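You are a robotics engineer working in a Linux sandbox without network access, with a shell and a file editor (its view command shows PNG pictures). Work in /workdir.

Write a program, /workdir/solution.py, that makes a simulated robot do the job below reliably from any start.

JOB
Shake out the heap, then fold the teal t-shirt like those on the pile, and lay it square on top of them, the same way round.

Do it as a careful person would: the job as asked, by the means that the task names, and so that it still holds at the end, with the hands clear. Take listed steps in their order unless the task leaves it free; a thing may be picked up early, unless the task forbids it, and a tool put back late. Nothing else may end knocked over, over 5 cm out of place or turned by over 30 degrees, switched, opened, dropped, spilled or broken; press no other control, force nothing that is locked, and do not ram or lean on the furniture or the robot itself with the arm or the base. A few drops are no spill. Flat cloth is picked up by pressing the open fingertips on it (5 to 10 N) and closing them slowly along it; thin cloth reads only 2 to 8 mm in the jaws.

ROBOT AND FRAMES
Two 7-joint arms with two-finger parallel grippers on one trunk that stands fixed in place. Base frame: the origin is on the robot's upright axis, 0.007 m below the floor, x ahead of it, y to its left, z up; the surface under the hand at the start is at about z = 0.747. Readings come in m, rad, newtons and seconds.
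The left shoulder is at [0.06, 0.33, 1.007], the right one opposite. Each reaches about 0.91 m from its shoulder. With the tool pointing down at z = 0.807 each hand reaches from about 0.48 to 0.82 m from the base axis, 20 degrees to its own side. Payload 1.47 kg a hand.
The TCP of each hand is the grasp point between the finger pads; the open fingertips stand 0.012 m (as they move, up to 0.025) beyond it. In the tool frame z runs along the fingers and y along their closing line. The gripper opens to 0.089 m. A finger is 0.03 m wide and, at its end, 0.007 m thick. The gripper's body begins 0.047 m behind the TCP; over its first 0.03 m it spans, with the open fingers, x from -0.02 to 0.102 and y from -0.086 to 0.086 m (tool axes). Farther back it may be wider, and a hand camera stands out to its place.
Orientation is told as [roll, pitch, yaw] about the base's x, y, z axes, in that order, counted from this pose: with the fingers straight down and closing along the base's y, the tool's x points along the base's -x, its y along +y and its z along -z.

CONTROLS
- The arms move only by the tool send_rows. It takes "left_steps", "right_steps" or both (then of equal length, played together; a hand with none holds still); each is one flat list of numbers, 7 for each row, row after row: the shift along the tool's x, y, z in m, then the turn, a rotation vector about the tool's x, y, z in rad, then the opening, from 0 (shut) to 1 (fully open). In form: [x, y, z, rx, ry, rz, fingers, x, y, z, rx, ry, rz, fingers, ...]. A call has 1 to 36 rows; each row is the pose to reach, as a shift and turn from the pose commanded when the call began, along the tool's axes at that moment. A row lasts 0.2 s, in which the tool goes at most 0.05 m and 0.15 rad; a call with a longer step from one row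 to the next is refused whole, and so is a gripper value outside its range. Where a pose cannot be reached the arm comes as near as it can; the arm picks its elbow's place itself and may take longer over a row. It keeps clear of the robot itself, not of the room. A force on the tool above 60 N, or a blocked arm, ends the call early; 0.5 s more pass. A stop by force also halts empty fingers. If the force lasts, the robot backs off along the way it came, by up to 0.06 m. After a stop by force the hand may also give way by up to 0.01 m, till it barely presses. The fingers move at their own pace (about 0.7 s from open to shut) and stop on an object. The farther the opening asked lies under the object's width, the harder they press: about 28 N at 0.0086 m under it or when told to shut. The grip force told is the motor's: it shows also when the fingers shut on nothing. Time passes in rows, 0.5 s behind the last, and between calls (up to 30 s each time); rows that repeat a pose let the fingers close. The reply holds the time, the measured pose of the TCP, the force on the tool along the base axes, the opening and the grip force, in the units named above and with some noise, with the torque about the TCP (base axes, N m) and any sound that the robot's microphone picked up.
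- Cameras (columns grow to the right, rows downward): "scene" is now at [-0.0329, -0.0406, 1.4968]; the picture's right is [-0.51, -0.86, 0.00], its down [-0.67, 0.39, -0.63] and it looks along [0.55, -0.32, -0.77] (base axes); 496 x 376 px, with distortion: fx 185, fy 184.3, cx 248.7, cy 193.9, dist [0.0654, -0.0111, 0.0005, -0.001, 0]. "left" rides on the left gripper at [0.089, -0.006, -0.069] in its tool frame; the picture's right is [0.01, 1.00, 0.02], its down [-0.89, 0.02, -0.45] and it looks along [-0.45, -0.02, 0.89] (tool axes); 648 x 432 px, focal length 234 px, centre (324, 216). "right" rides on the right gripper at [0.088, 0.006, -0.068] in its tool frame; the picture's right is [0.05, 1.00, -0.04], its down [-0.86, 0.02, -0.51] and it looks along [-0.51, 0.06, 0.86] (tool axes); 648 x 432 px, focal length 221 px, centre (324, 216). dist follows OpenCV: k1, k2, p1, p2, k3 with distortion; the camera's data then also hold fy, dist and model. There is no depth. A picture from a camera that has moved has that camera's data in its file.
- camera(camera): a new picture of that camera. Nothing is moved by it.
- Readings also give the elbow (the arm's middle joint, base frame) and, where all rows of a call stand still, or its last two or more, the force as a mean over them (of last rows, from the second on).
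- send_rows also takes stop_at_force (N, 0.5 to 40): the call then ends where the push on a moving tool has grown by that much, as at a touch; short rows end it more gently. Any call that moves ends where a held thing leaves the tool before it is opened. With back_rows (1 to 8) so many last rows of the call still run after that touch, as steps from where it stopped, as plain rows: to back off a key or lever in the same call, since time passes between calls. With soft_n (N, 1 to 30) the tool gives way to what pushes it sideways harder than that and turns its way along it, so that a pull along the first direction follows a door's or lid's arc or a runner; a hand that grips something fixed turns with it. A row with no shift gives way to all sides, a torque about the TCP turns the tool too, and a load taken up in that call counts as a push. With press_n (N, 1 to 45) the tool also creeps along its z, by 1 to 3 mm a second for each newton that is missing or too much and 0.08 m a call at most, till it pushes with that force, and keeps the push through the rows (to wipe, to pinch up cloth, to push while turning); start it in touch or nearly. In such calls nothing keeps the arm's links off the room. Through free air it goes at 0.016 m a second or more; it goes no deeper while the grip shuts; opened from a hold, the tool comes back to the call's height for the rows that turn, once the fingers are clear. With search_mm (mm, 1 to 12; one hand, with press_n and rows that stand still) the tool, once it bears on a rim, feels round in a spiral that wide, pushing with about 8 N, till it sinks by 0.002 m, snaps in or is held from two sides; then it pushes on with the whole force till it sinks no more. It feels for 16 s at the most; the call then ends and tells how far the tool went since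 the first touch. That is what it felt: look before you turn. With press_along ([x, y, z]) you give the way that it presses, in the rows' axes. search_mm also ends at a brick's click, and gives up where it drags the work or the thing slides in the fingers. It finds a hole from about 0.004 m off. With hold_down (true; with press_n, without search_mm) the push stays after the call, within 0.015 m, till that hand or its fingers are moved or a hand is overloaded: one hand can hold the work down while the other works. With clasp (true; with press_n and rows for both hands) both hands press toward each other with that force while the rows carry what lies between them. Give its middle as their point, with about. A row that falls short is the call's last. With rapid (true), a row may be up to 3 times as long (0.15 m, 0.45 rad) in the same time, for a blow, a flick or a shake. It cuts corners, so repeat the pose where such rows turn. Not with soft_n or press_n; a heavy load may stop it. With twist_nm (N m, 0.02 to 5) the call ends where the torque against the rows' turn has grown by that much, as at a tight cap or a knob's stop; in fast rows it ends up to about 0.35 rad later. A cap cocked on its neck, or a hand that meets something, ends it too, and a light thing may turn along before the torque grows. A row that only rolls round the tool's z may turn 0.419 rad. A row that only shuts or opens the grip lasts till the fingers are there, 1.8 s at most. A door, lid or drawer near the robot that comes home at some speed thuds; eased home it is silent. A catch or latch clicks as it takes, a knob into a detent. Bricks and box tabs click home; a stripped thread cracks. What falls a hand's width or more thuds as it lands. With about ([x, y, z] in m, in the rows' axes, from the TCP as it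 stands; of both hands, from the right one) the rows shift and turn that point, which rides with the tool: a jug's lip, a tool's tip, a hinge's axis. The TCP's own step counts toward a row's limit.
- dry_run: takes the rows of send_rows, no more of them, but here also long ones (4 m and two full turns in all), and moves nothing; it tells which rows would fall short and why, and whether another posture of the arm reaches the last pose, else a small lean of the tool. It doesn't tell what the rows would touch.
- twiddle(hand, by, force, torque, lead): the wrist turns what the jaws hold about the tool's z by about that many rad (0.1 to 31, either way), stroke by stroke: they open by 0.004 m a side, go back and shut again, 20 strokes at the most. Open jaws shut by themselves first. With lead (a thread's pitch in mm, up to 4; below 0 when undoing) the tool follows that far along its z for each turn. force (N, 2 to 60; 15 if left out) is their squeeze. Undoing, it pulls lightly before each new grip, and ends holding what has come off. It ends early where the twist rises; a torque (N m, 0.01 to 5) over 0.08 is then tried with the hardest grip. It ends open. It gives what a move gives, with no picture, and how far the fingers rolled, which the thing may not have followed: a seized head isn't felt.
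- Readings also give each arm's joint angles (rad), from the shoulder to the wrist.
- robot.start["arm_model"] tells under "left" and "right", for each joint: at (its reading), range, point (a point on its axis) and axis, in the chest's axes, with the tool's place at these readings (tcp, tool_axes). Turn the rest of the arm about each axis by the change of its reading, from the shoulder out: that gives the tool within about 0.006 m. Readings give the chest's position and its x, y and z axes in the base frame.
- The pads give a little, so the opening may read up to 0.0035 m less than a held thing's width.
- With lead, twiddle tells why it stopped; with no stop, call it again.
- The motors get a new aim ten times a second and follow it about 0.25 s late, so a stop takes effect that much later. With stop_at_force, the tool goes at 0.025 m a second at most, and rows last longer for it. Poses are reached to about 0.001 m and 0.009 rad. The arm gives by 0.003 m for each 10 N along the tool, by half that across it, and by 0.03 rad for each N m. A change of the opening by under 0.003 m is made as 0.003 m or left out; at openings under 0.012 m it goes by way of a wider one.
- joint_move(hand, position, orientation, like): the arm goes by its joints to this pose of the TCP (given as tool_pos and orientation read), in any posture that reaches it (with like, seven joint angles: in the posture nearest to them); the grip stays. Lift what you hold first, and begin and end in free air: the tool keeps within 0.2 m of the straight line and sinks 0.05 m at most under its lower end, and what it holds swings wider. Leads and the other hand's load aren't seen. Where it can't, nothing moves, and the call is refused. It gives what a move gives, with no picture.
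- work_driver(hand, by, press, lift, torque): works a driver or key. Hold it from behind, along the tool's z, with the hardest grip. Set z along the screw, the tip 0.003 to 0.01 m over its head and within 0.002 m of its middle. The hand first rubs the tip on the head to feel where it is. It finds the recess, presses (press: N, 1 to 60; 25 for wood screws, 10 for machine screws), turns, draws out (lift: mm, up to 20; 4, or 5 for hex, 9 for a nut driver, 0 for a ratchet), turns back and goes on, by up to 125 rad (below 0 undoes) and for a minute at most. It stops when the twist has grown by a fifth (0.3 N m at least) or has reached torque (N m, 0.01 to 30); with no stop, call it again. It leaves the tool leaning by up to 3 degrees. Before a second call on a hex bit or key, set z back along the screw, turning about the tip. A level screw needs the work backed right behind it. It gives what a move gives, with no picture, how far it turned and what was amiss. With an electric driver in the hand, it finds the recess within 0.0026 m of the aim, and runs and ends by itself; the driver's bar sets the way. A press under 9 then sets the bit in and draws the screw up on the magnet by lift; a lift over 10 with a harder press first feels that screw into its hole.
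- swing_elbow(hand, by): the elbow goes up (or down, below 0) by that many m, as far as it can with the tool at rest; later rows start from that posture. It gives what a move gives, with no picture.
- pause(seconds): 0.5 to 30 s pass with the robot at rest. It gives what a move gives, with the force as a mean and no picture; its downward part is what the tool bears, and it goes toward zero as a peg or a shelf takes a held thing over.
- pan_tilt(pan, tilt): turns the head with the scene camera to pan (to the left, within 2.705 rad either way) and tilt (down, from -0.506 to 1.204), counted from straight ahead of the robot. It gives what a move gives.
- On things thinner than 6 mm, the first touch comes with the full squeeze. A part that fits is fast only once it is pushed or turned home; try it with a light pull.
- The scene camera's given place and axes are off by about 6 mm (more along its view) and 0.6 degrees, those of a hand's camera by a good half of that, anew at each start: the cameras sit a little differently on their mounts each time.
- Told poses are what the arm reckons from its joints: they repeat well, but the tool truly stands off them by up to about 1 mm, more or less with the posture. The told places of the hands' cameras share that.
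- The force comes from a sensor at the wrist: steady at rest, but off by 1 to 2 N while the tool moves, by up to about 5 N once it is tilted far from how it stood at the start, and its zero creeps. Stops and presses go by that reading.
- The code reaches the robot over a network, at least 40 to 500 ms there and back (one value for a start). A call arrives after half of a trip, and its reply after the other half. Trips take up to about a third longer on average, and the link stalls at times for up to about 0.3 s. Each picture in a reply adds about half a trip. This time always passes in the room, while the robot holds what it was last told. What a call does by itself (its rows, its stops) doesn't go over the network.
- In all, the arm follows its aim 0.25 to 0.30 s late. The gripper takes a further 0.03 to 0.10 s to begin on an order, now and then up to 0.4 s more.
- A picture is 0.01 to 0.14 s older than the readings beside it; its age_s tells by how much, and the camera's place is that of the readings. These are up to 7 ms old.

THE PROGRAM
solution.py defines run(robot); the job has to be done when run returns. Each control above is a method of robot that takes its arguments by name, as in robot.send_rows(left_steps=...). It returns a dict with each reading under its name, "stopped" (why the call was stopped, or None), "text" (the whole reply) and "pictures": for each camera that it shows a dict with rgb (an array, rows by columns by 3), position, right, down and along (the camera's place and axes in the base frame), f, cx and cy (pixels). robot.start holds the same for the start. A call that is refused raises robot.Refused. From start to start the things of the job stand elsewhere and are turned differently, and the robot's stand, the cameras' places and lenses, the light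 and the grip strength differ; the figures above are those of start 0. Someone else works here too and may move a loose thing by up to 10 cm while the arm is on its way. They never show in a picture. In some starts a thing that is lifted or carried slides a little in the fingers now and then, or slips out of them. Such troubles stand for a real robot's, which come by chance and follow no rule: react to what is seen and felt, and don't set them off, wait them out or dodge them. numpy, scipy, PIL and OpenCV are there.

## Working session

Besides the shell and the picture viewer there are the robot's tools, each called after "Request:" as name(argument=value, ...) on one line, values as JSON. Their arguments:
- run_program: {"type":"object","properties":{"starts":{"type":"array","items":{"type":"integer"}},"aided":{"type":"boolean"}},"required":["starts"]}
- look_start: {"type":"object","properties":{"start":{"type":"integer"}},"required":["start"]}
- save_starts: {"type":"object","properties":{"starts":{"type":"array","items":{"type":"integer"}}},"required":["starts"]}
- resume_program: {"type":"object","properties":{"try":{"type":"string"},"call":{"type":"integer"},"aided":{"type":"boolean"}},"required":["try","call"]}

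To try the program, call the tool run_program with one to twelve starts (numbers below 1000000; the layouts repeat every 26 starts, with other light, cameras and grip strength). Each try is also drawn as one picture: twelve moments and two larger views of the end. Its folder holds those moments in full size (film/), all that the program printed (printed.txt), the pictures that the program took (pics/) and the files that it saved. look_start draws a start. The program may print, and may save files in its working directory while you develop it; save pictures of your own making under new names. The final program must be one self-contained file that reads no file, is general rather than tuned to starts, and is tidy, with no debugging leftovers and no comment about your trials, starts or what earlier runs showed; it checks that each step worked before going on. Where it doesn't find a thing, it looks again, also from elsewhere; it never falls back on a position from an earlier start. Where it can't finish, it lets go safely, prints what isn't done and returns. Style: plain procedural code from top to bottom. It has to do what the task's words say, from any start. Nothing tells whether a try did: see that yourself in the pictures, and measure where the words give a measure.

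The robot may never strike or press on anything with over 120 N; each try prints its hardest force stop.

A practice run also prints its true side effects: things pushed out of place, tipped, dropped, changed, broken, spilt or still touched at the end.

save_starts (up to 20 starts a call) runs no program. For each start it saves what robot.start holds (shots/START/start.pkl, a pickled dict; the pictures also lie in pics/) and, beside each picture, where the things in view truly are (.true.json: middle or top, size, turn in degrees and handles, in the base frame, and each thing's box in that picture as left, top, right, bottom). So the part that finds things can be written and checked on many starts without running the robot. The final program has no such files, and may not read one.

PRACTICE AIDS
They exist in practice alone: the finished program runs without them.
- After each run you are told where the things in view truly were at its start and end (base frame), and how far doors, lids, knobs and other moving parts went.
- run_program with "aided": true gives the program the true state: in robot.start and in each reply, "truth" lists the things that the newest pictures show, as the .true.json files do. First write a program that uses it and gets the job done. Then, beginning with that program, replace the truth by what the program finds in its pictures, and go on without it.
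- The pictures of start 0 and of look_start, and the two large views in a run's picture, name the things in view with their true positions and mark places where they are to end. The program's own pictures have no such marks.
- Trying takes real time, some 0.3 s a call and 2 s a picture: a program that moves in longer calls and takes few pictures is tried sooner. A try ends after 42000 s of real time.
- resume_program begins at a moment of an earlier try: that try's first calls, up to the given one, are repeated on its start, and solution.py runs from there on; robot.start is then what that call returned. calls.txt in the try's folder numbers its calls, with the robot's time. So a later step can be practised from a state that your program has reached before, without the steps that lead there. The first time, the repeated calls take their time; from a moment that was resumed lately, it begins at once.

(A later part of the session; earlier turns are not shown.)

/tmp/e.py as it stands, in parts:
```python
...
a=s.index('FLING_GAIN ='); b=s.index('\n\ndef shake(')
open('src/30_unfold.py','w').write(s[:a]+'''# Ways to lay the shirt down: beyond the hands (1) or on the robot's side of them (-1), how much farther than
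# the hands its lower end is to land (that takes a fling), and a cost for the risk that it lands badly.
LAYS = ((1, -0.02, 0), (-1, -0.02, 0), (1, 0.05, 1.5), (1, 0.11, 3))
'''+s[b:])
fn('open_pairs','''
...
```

View /workdir/view/a.png

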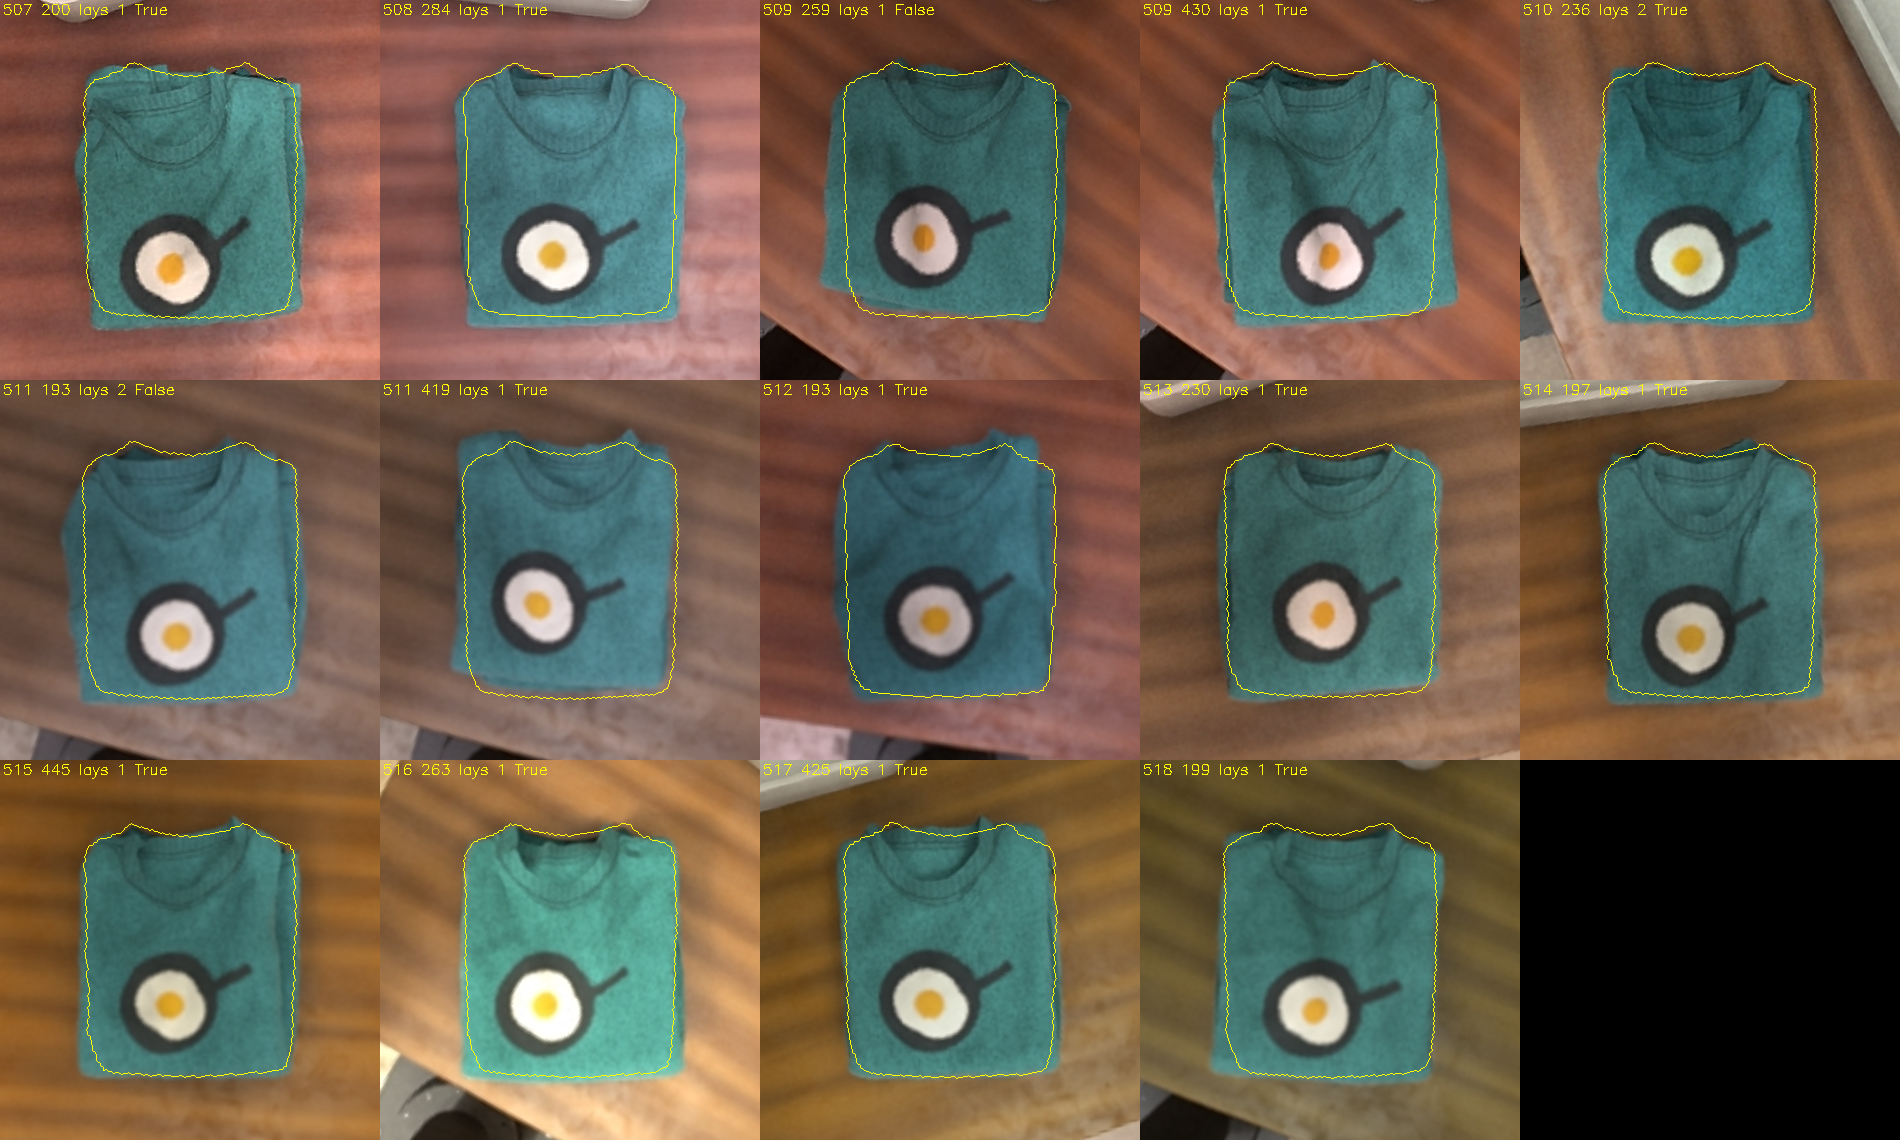

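```bash
cd /workdir; head -5 runs/042_start515/calls.txt; cat runs/04[12]_*/calls.txt | sed -E 's/[0-9.]+/N/g' | sort | uniq -c | sort -rn | head -20; cmp solution.py old/solution_041.py && echo same; SC=1 AT=0.58,-0.35,0.42 python3 dev/fseq.py 042_start515 30 2000 130 14; cp view/a.png view/b.png; SC=1 AT=0.58,-0.35,0.42 python3 dev/fseq.py 042_start517 30 2000 130 14; cat dev/fjob.py | head -40
```

```text
1 3.5 s joint_move
2 7.3 s joint_move
3 8.9 s pan_tilt
4 11.6 s send_rows
5 11.9 s camera
   2460 N N s send_rows
    762 N N s camera
    208 N N s joint_move
     13 N N s pan_tilt
same
84
56
# rebuild a job from a final run's pictures
import sys, glob, json, numpy as np, cv2, os, pickle
from scipy.spatial.transform import Rotation as R
sys.path.insert(0,'/workdir/dev'); os.chdir('/workdir')
from fseq import load, TAB
np.set_printoptions(precision=3, suppress=True, linewidth=200)
exec(''.join(open(f).read() for f in sorted(glob.glob(os.environ.get('SRC','src')+'/*.py'))))
QUIET=[True]
def log(job,*a):
    if not QUIET[0]: print('   ',*a)
def log_map(*a): pass
log_move=log_photo=log_map
def files(d,cam='right'): return {int(os.path.basename(f).split('_')[0]):f for f in sorted(glob.glob(f'runs/{d}/pics/*_{cam}.png'),key=lambda f:int(os.path.basename(f).split('_')[0]))}
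def pic(job,k,gap=FULL_GAP):
    p=load(job.files[k]); p0=job.p0
    C=np.array([p[n] for n in('right','down','along')]).T; C0=np.array([p0[n] for n in('right','down','along')]).T
    M=C@C0.T@TOOL_AT_ZERO
    job.reply.update(right_tool_pos=p['position']-M@(0.088,0.0,-0.068),right_orientation=R.from_matrix(M@TOOL_AT_ZERO).as_euler('xyz'))
    pose=changed(where(job,'right'),gap=gap)
    p['clear']=unhidden(p,pose); p['position']=p['position']+axes(pose)@job.lens_shift['right']; return p
def mkjob(d):
    global look,touch_table
    F=files(d); s=int(d.split('start')[1])
    job=SimpleNamespace(reply={'t':0},table=NOMINAL_TABLE,random=np.random.default_rng(0),lens_shift=dict.fromkeys(HANDS,np.zeros(3)),yaw=dict.fromkeys(HANDS,0.),gap=dict.fromkeys(HANDS,FULL_GAP),files=F,p0=load(F[0]))
    ks=iter(list(F)[1:])
    look=lambda job,*a: pic(job,next(ks))
    def touch_table(job,spot): job.table=TAB[s]
    survey(job); return job
def view(p,c,a,z,N=300,H=.16):
    g=np.linspace(H,-H,N); X,Y=np.meshgrid(g,g,indexing='ij')
    return np.ascontiguousarray(redraw(p,np.dstack([c+turned(np.dstack([X,Y]),a),X*0+z]))[0].clip(0,255).astype('u1'))
def px(q,c,a,N=300,H=.16): return np.rint((H-turned(np.array(q)[...,:2]-c,-a))[...,::-1]/(2*H)*N).astype('i4')
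def show(ims,L,C):
    for im,l in zip(ims,L): cv2.putText(im,str(l),(2,14),0,.5,(255,255,0),1)
    ims=list(ims)
    while len(ims)%C: ims.append(ims[0]*0)
    cv2.imwrite('view/a.png',np.vstack([np.hstack(ims[i:i+C]) for i in range(0,len(ims),C)])[...,::-1])
```

View /workdir/view/b.png

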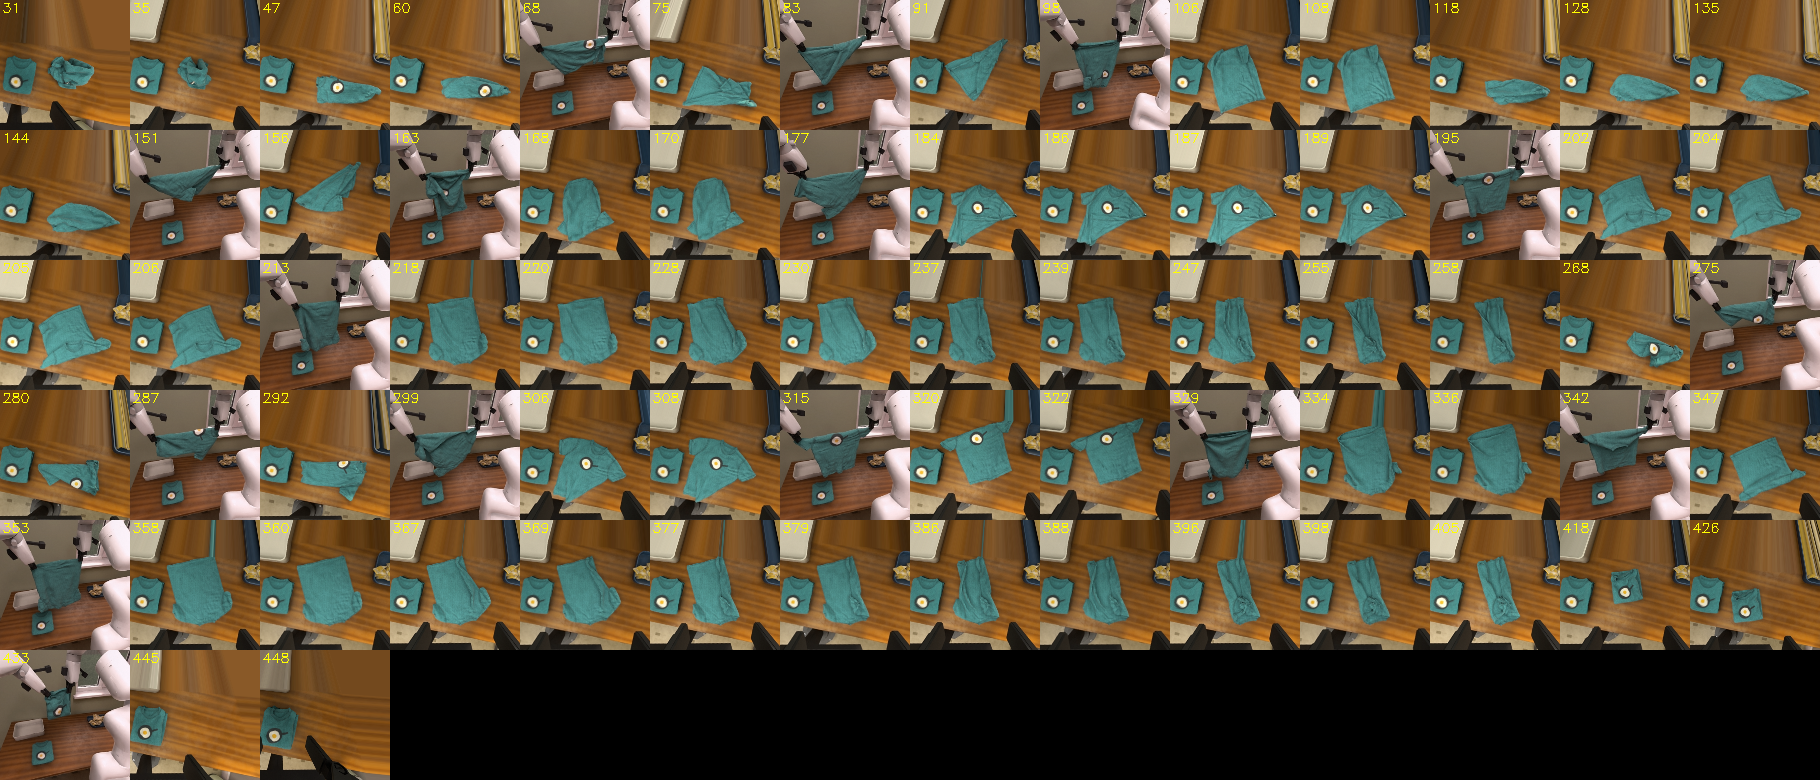

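View /workdir/view/a.png

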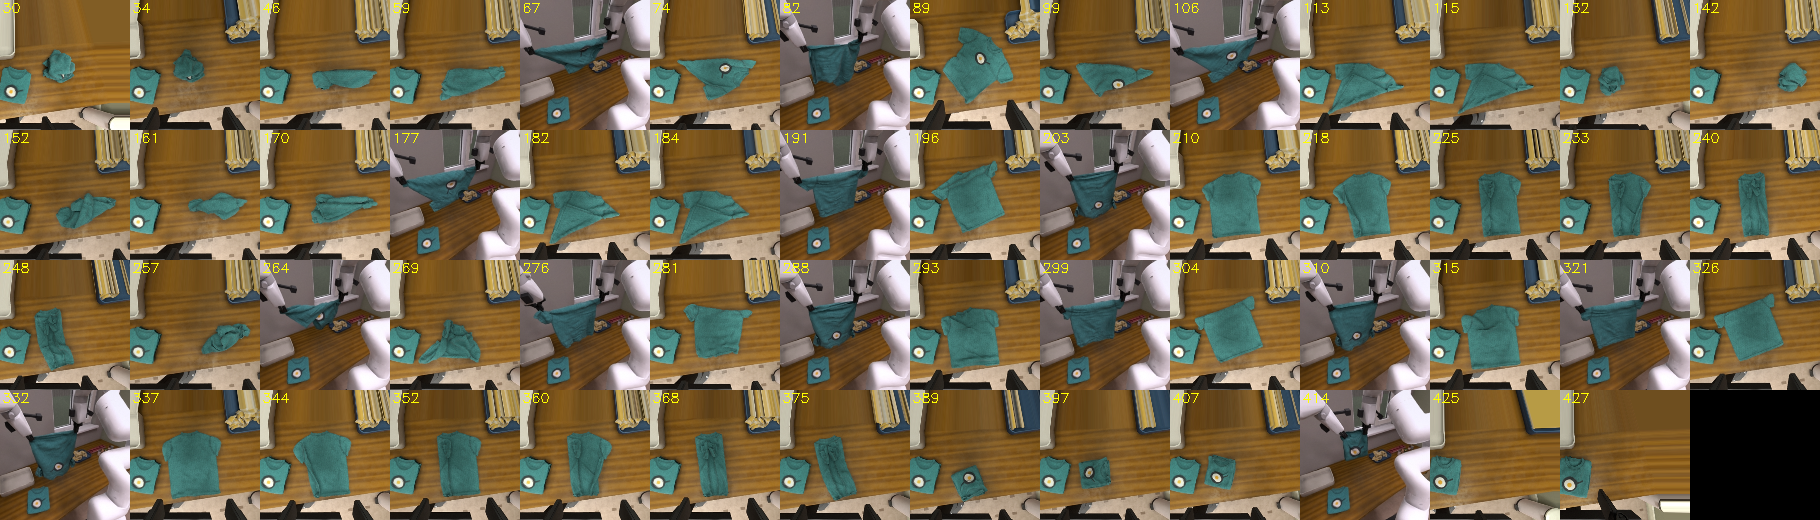

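```bash
cd /workdir; i=0; for r in 041_start506 042_start507 042_start508 042_start509 042_start510 042_start511 042_start512 042_start513 042_start514 042_start516 042_start518; do AT=0.58,-0.3,0.42 python3 dev/fseq.py $r 32 2000 90 22 >/dev/null; cp view/a.png view/s_$r.png; done; python3 - <<'E'
import cv2,glob,numpy as np
ims=[]
for f in sorted(glob.glob('/workdir/view/s_04*.png')):
    im=cv2.imread(f); bar=np.zeros((16,im.shape[1],3),'u1'); cv2.putText(bar,f[-7:-4],(2,13),0,.5,(255,255,255),1); ims.append(np.vstack([bar,im]))
cv2.imwrite('/workdir/view/a.png',np.vstack(ims[:5])); cv2.imwrite('/workdir/view/b.png',np.vstack(ims[5:]))
E
```

```text
(no output)
```

View /workdir/view/a.png

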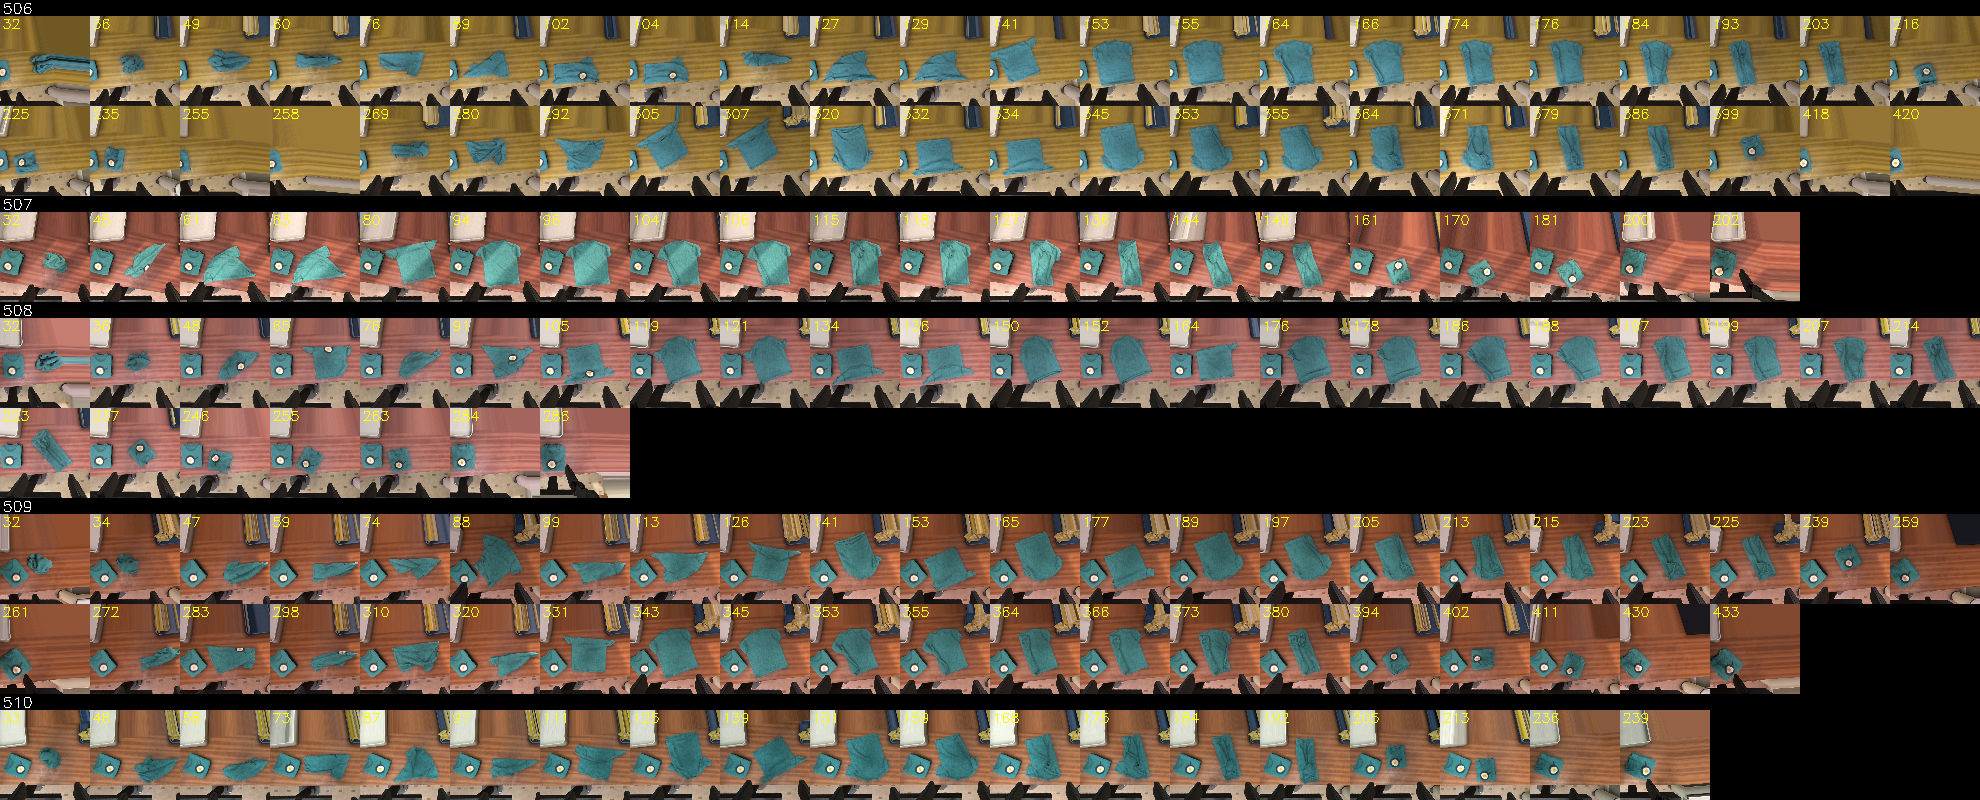

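View /workdir/view/b.png

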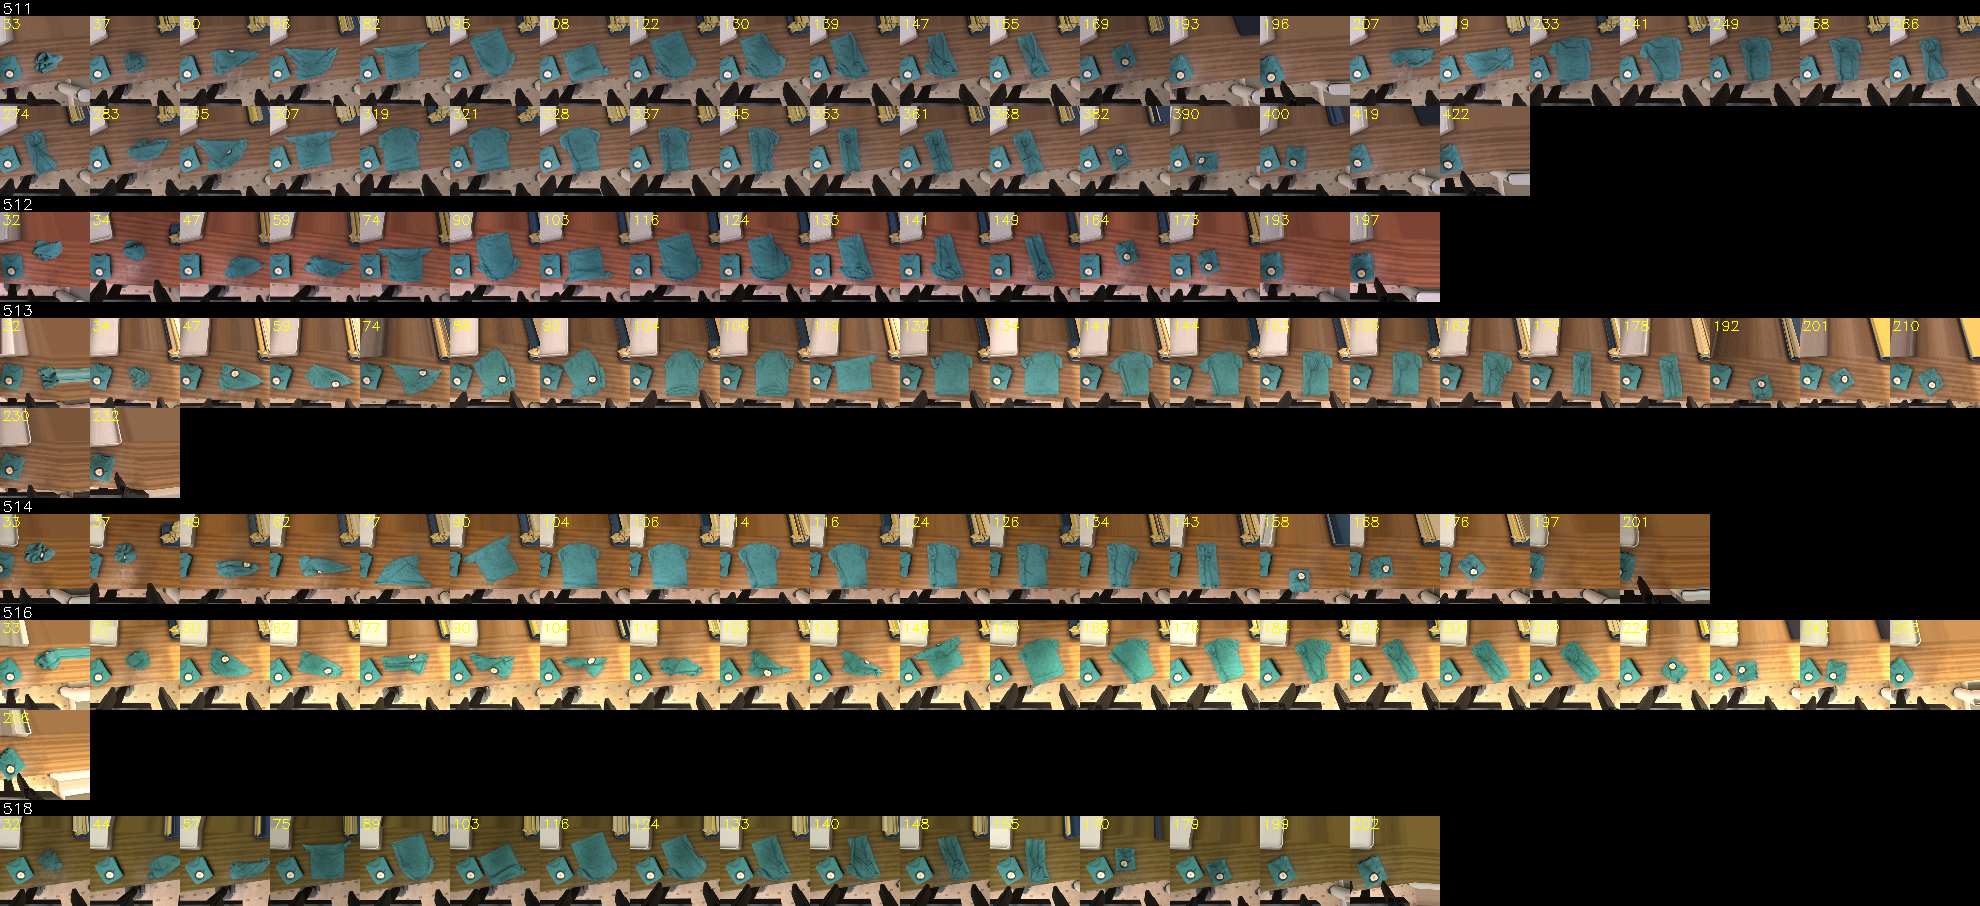

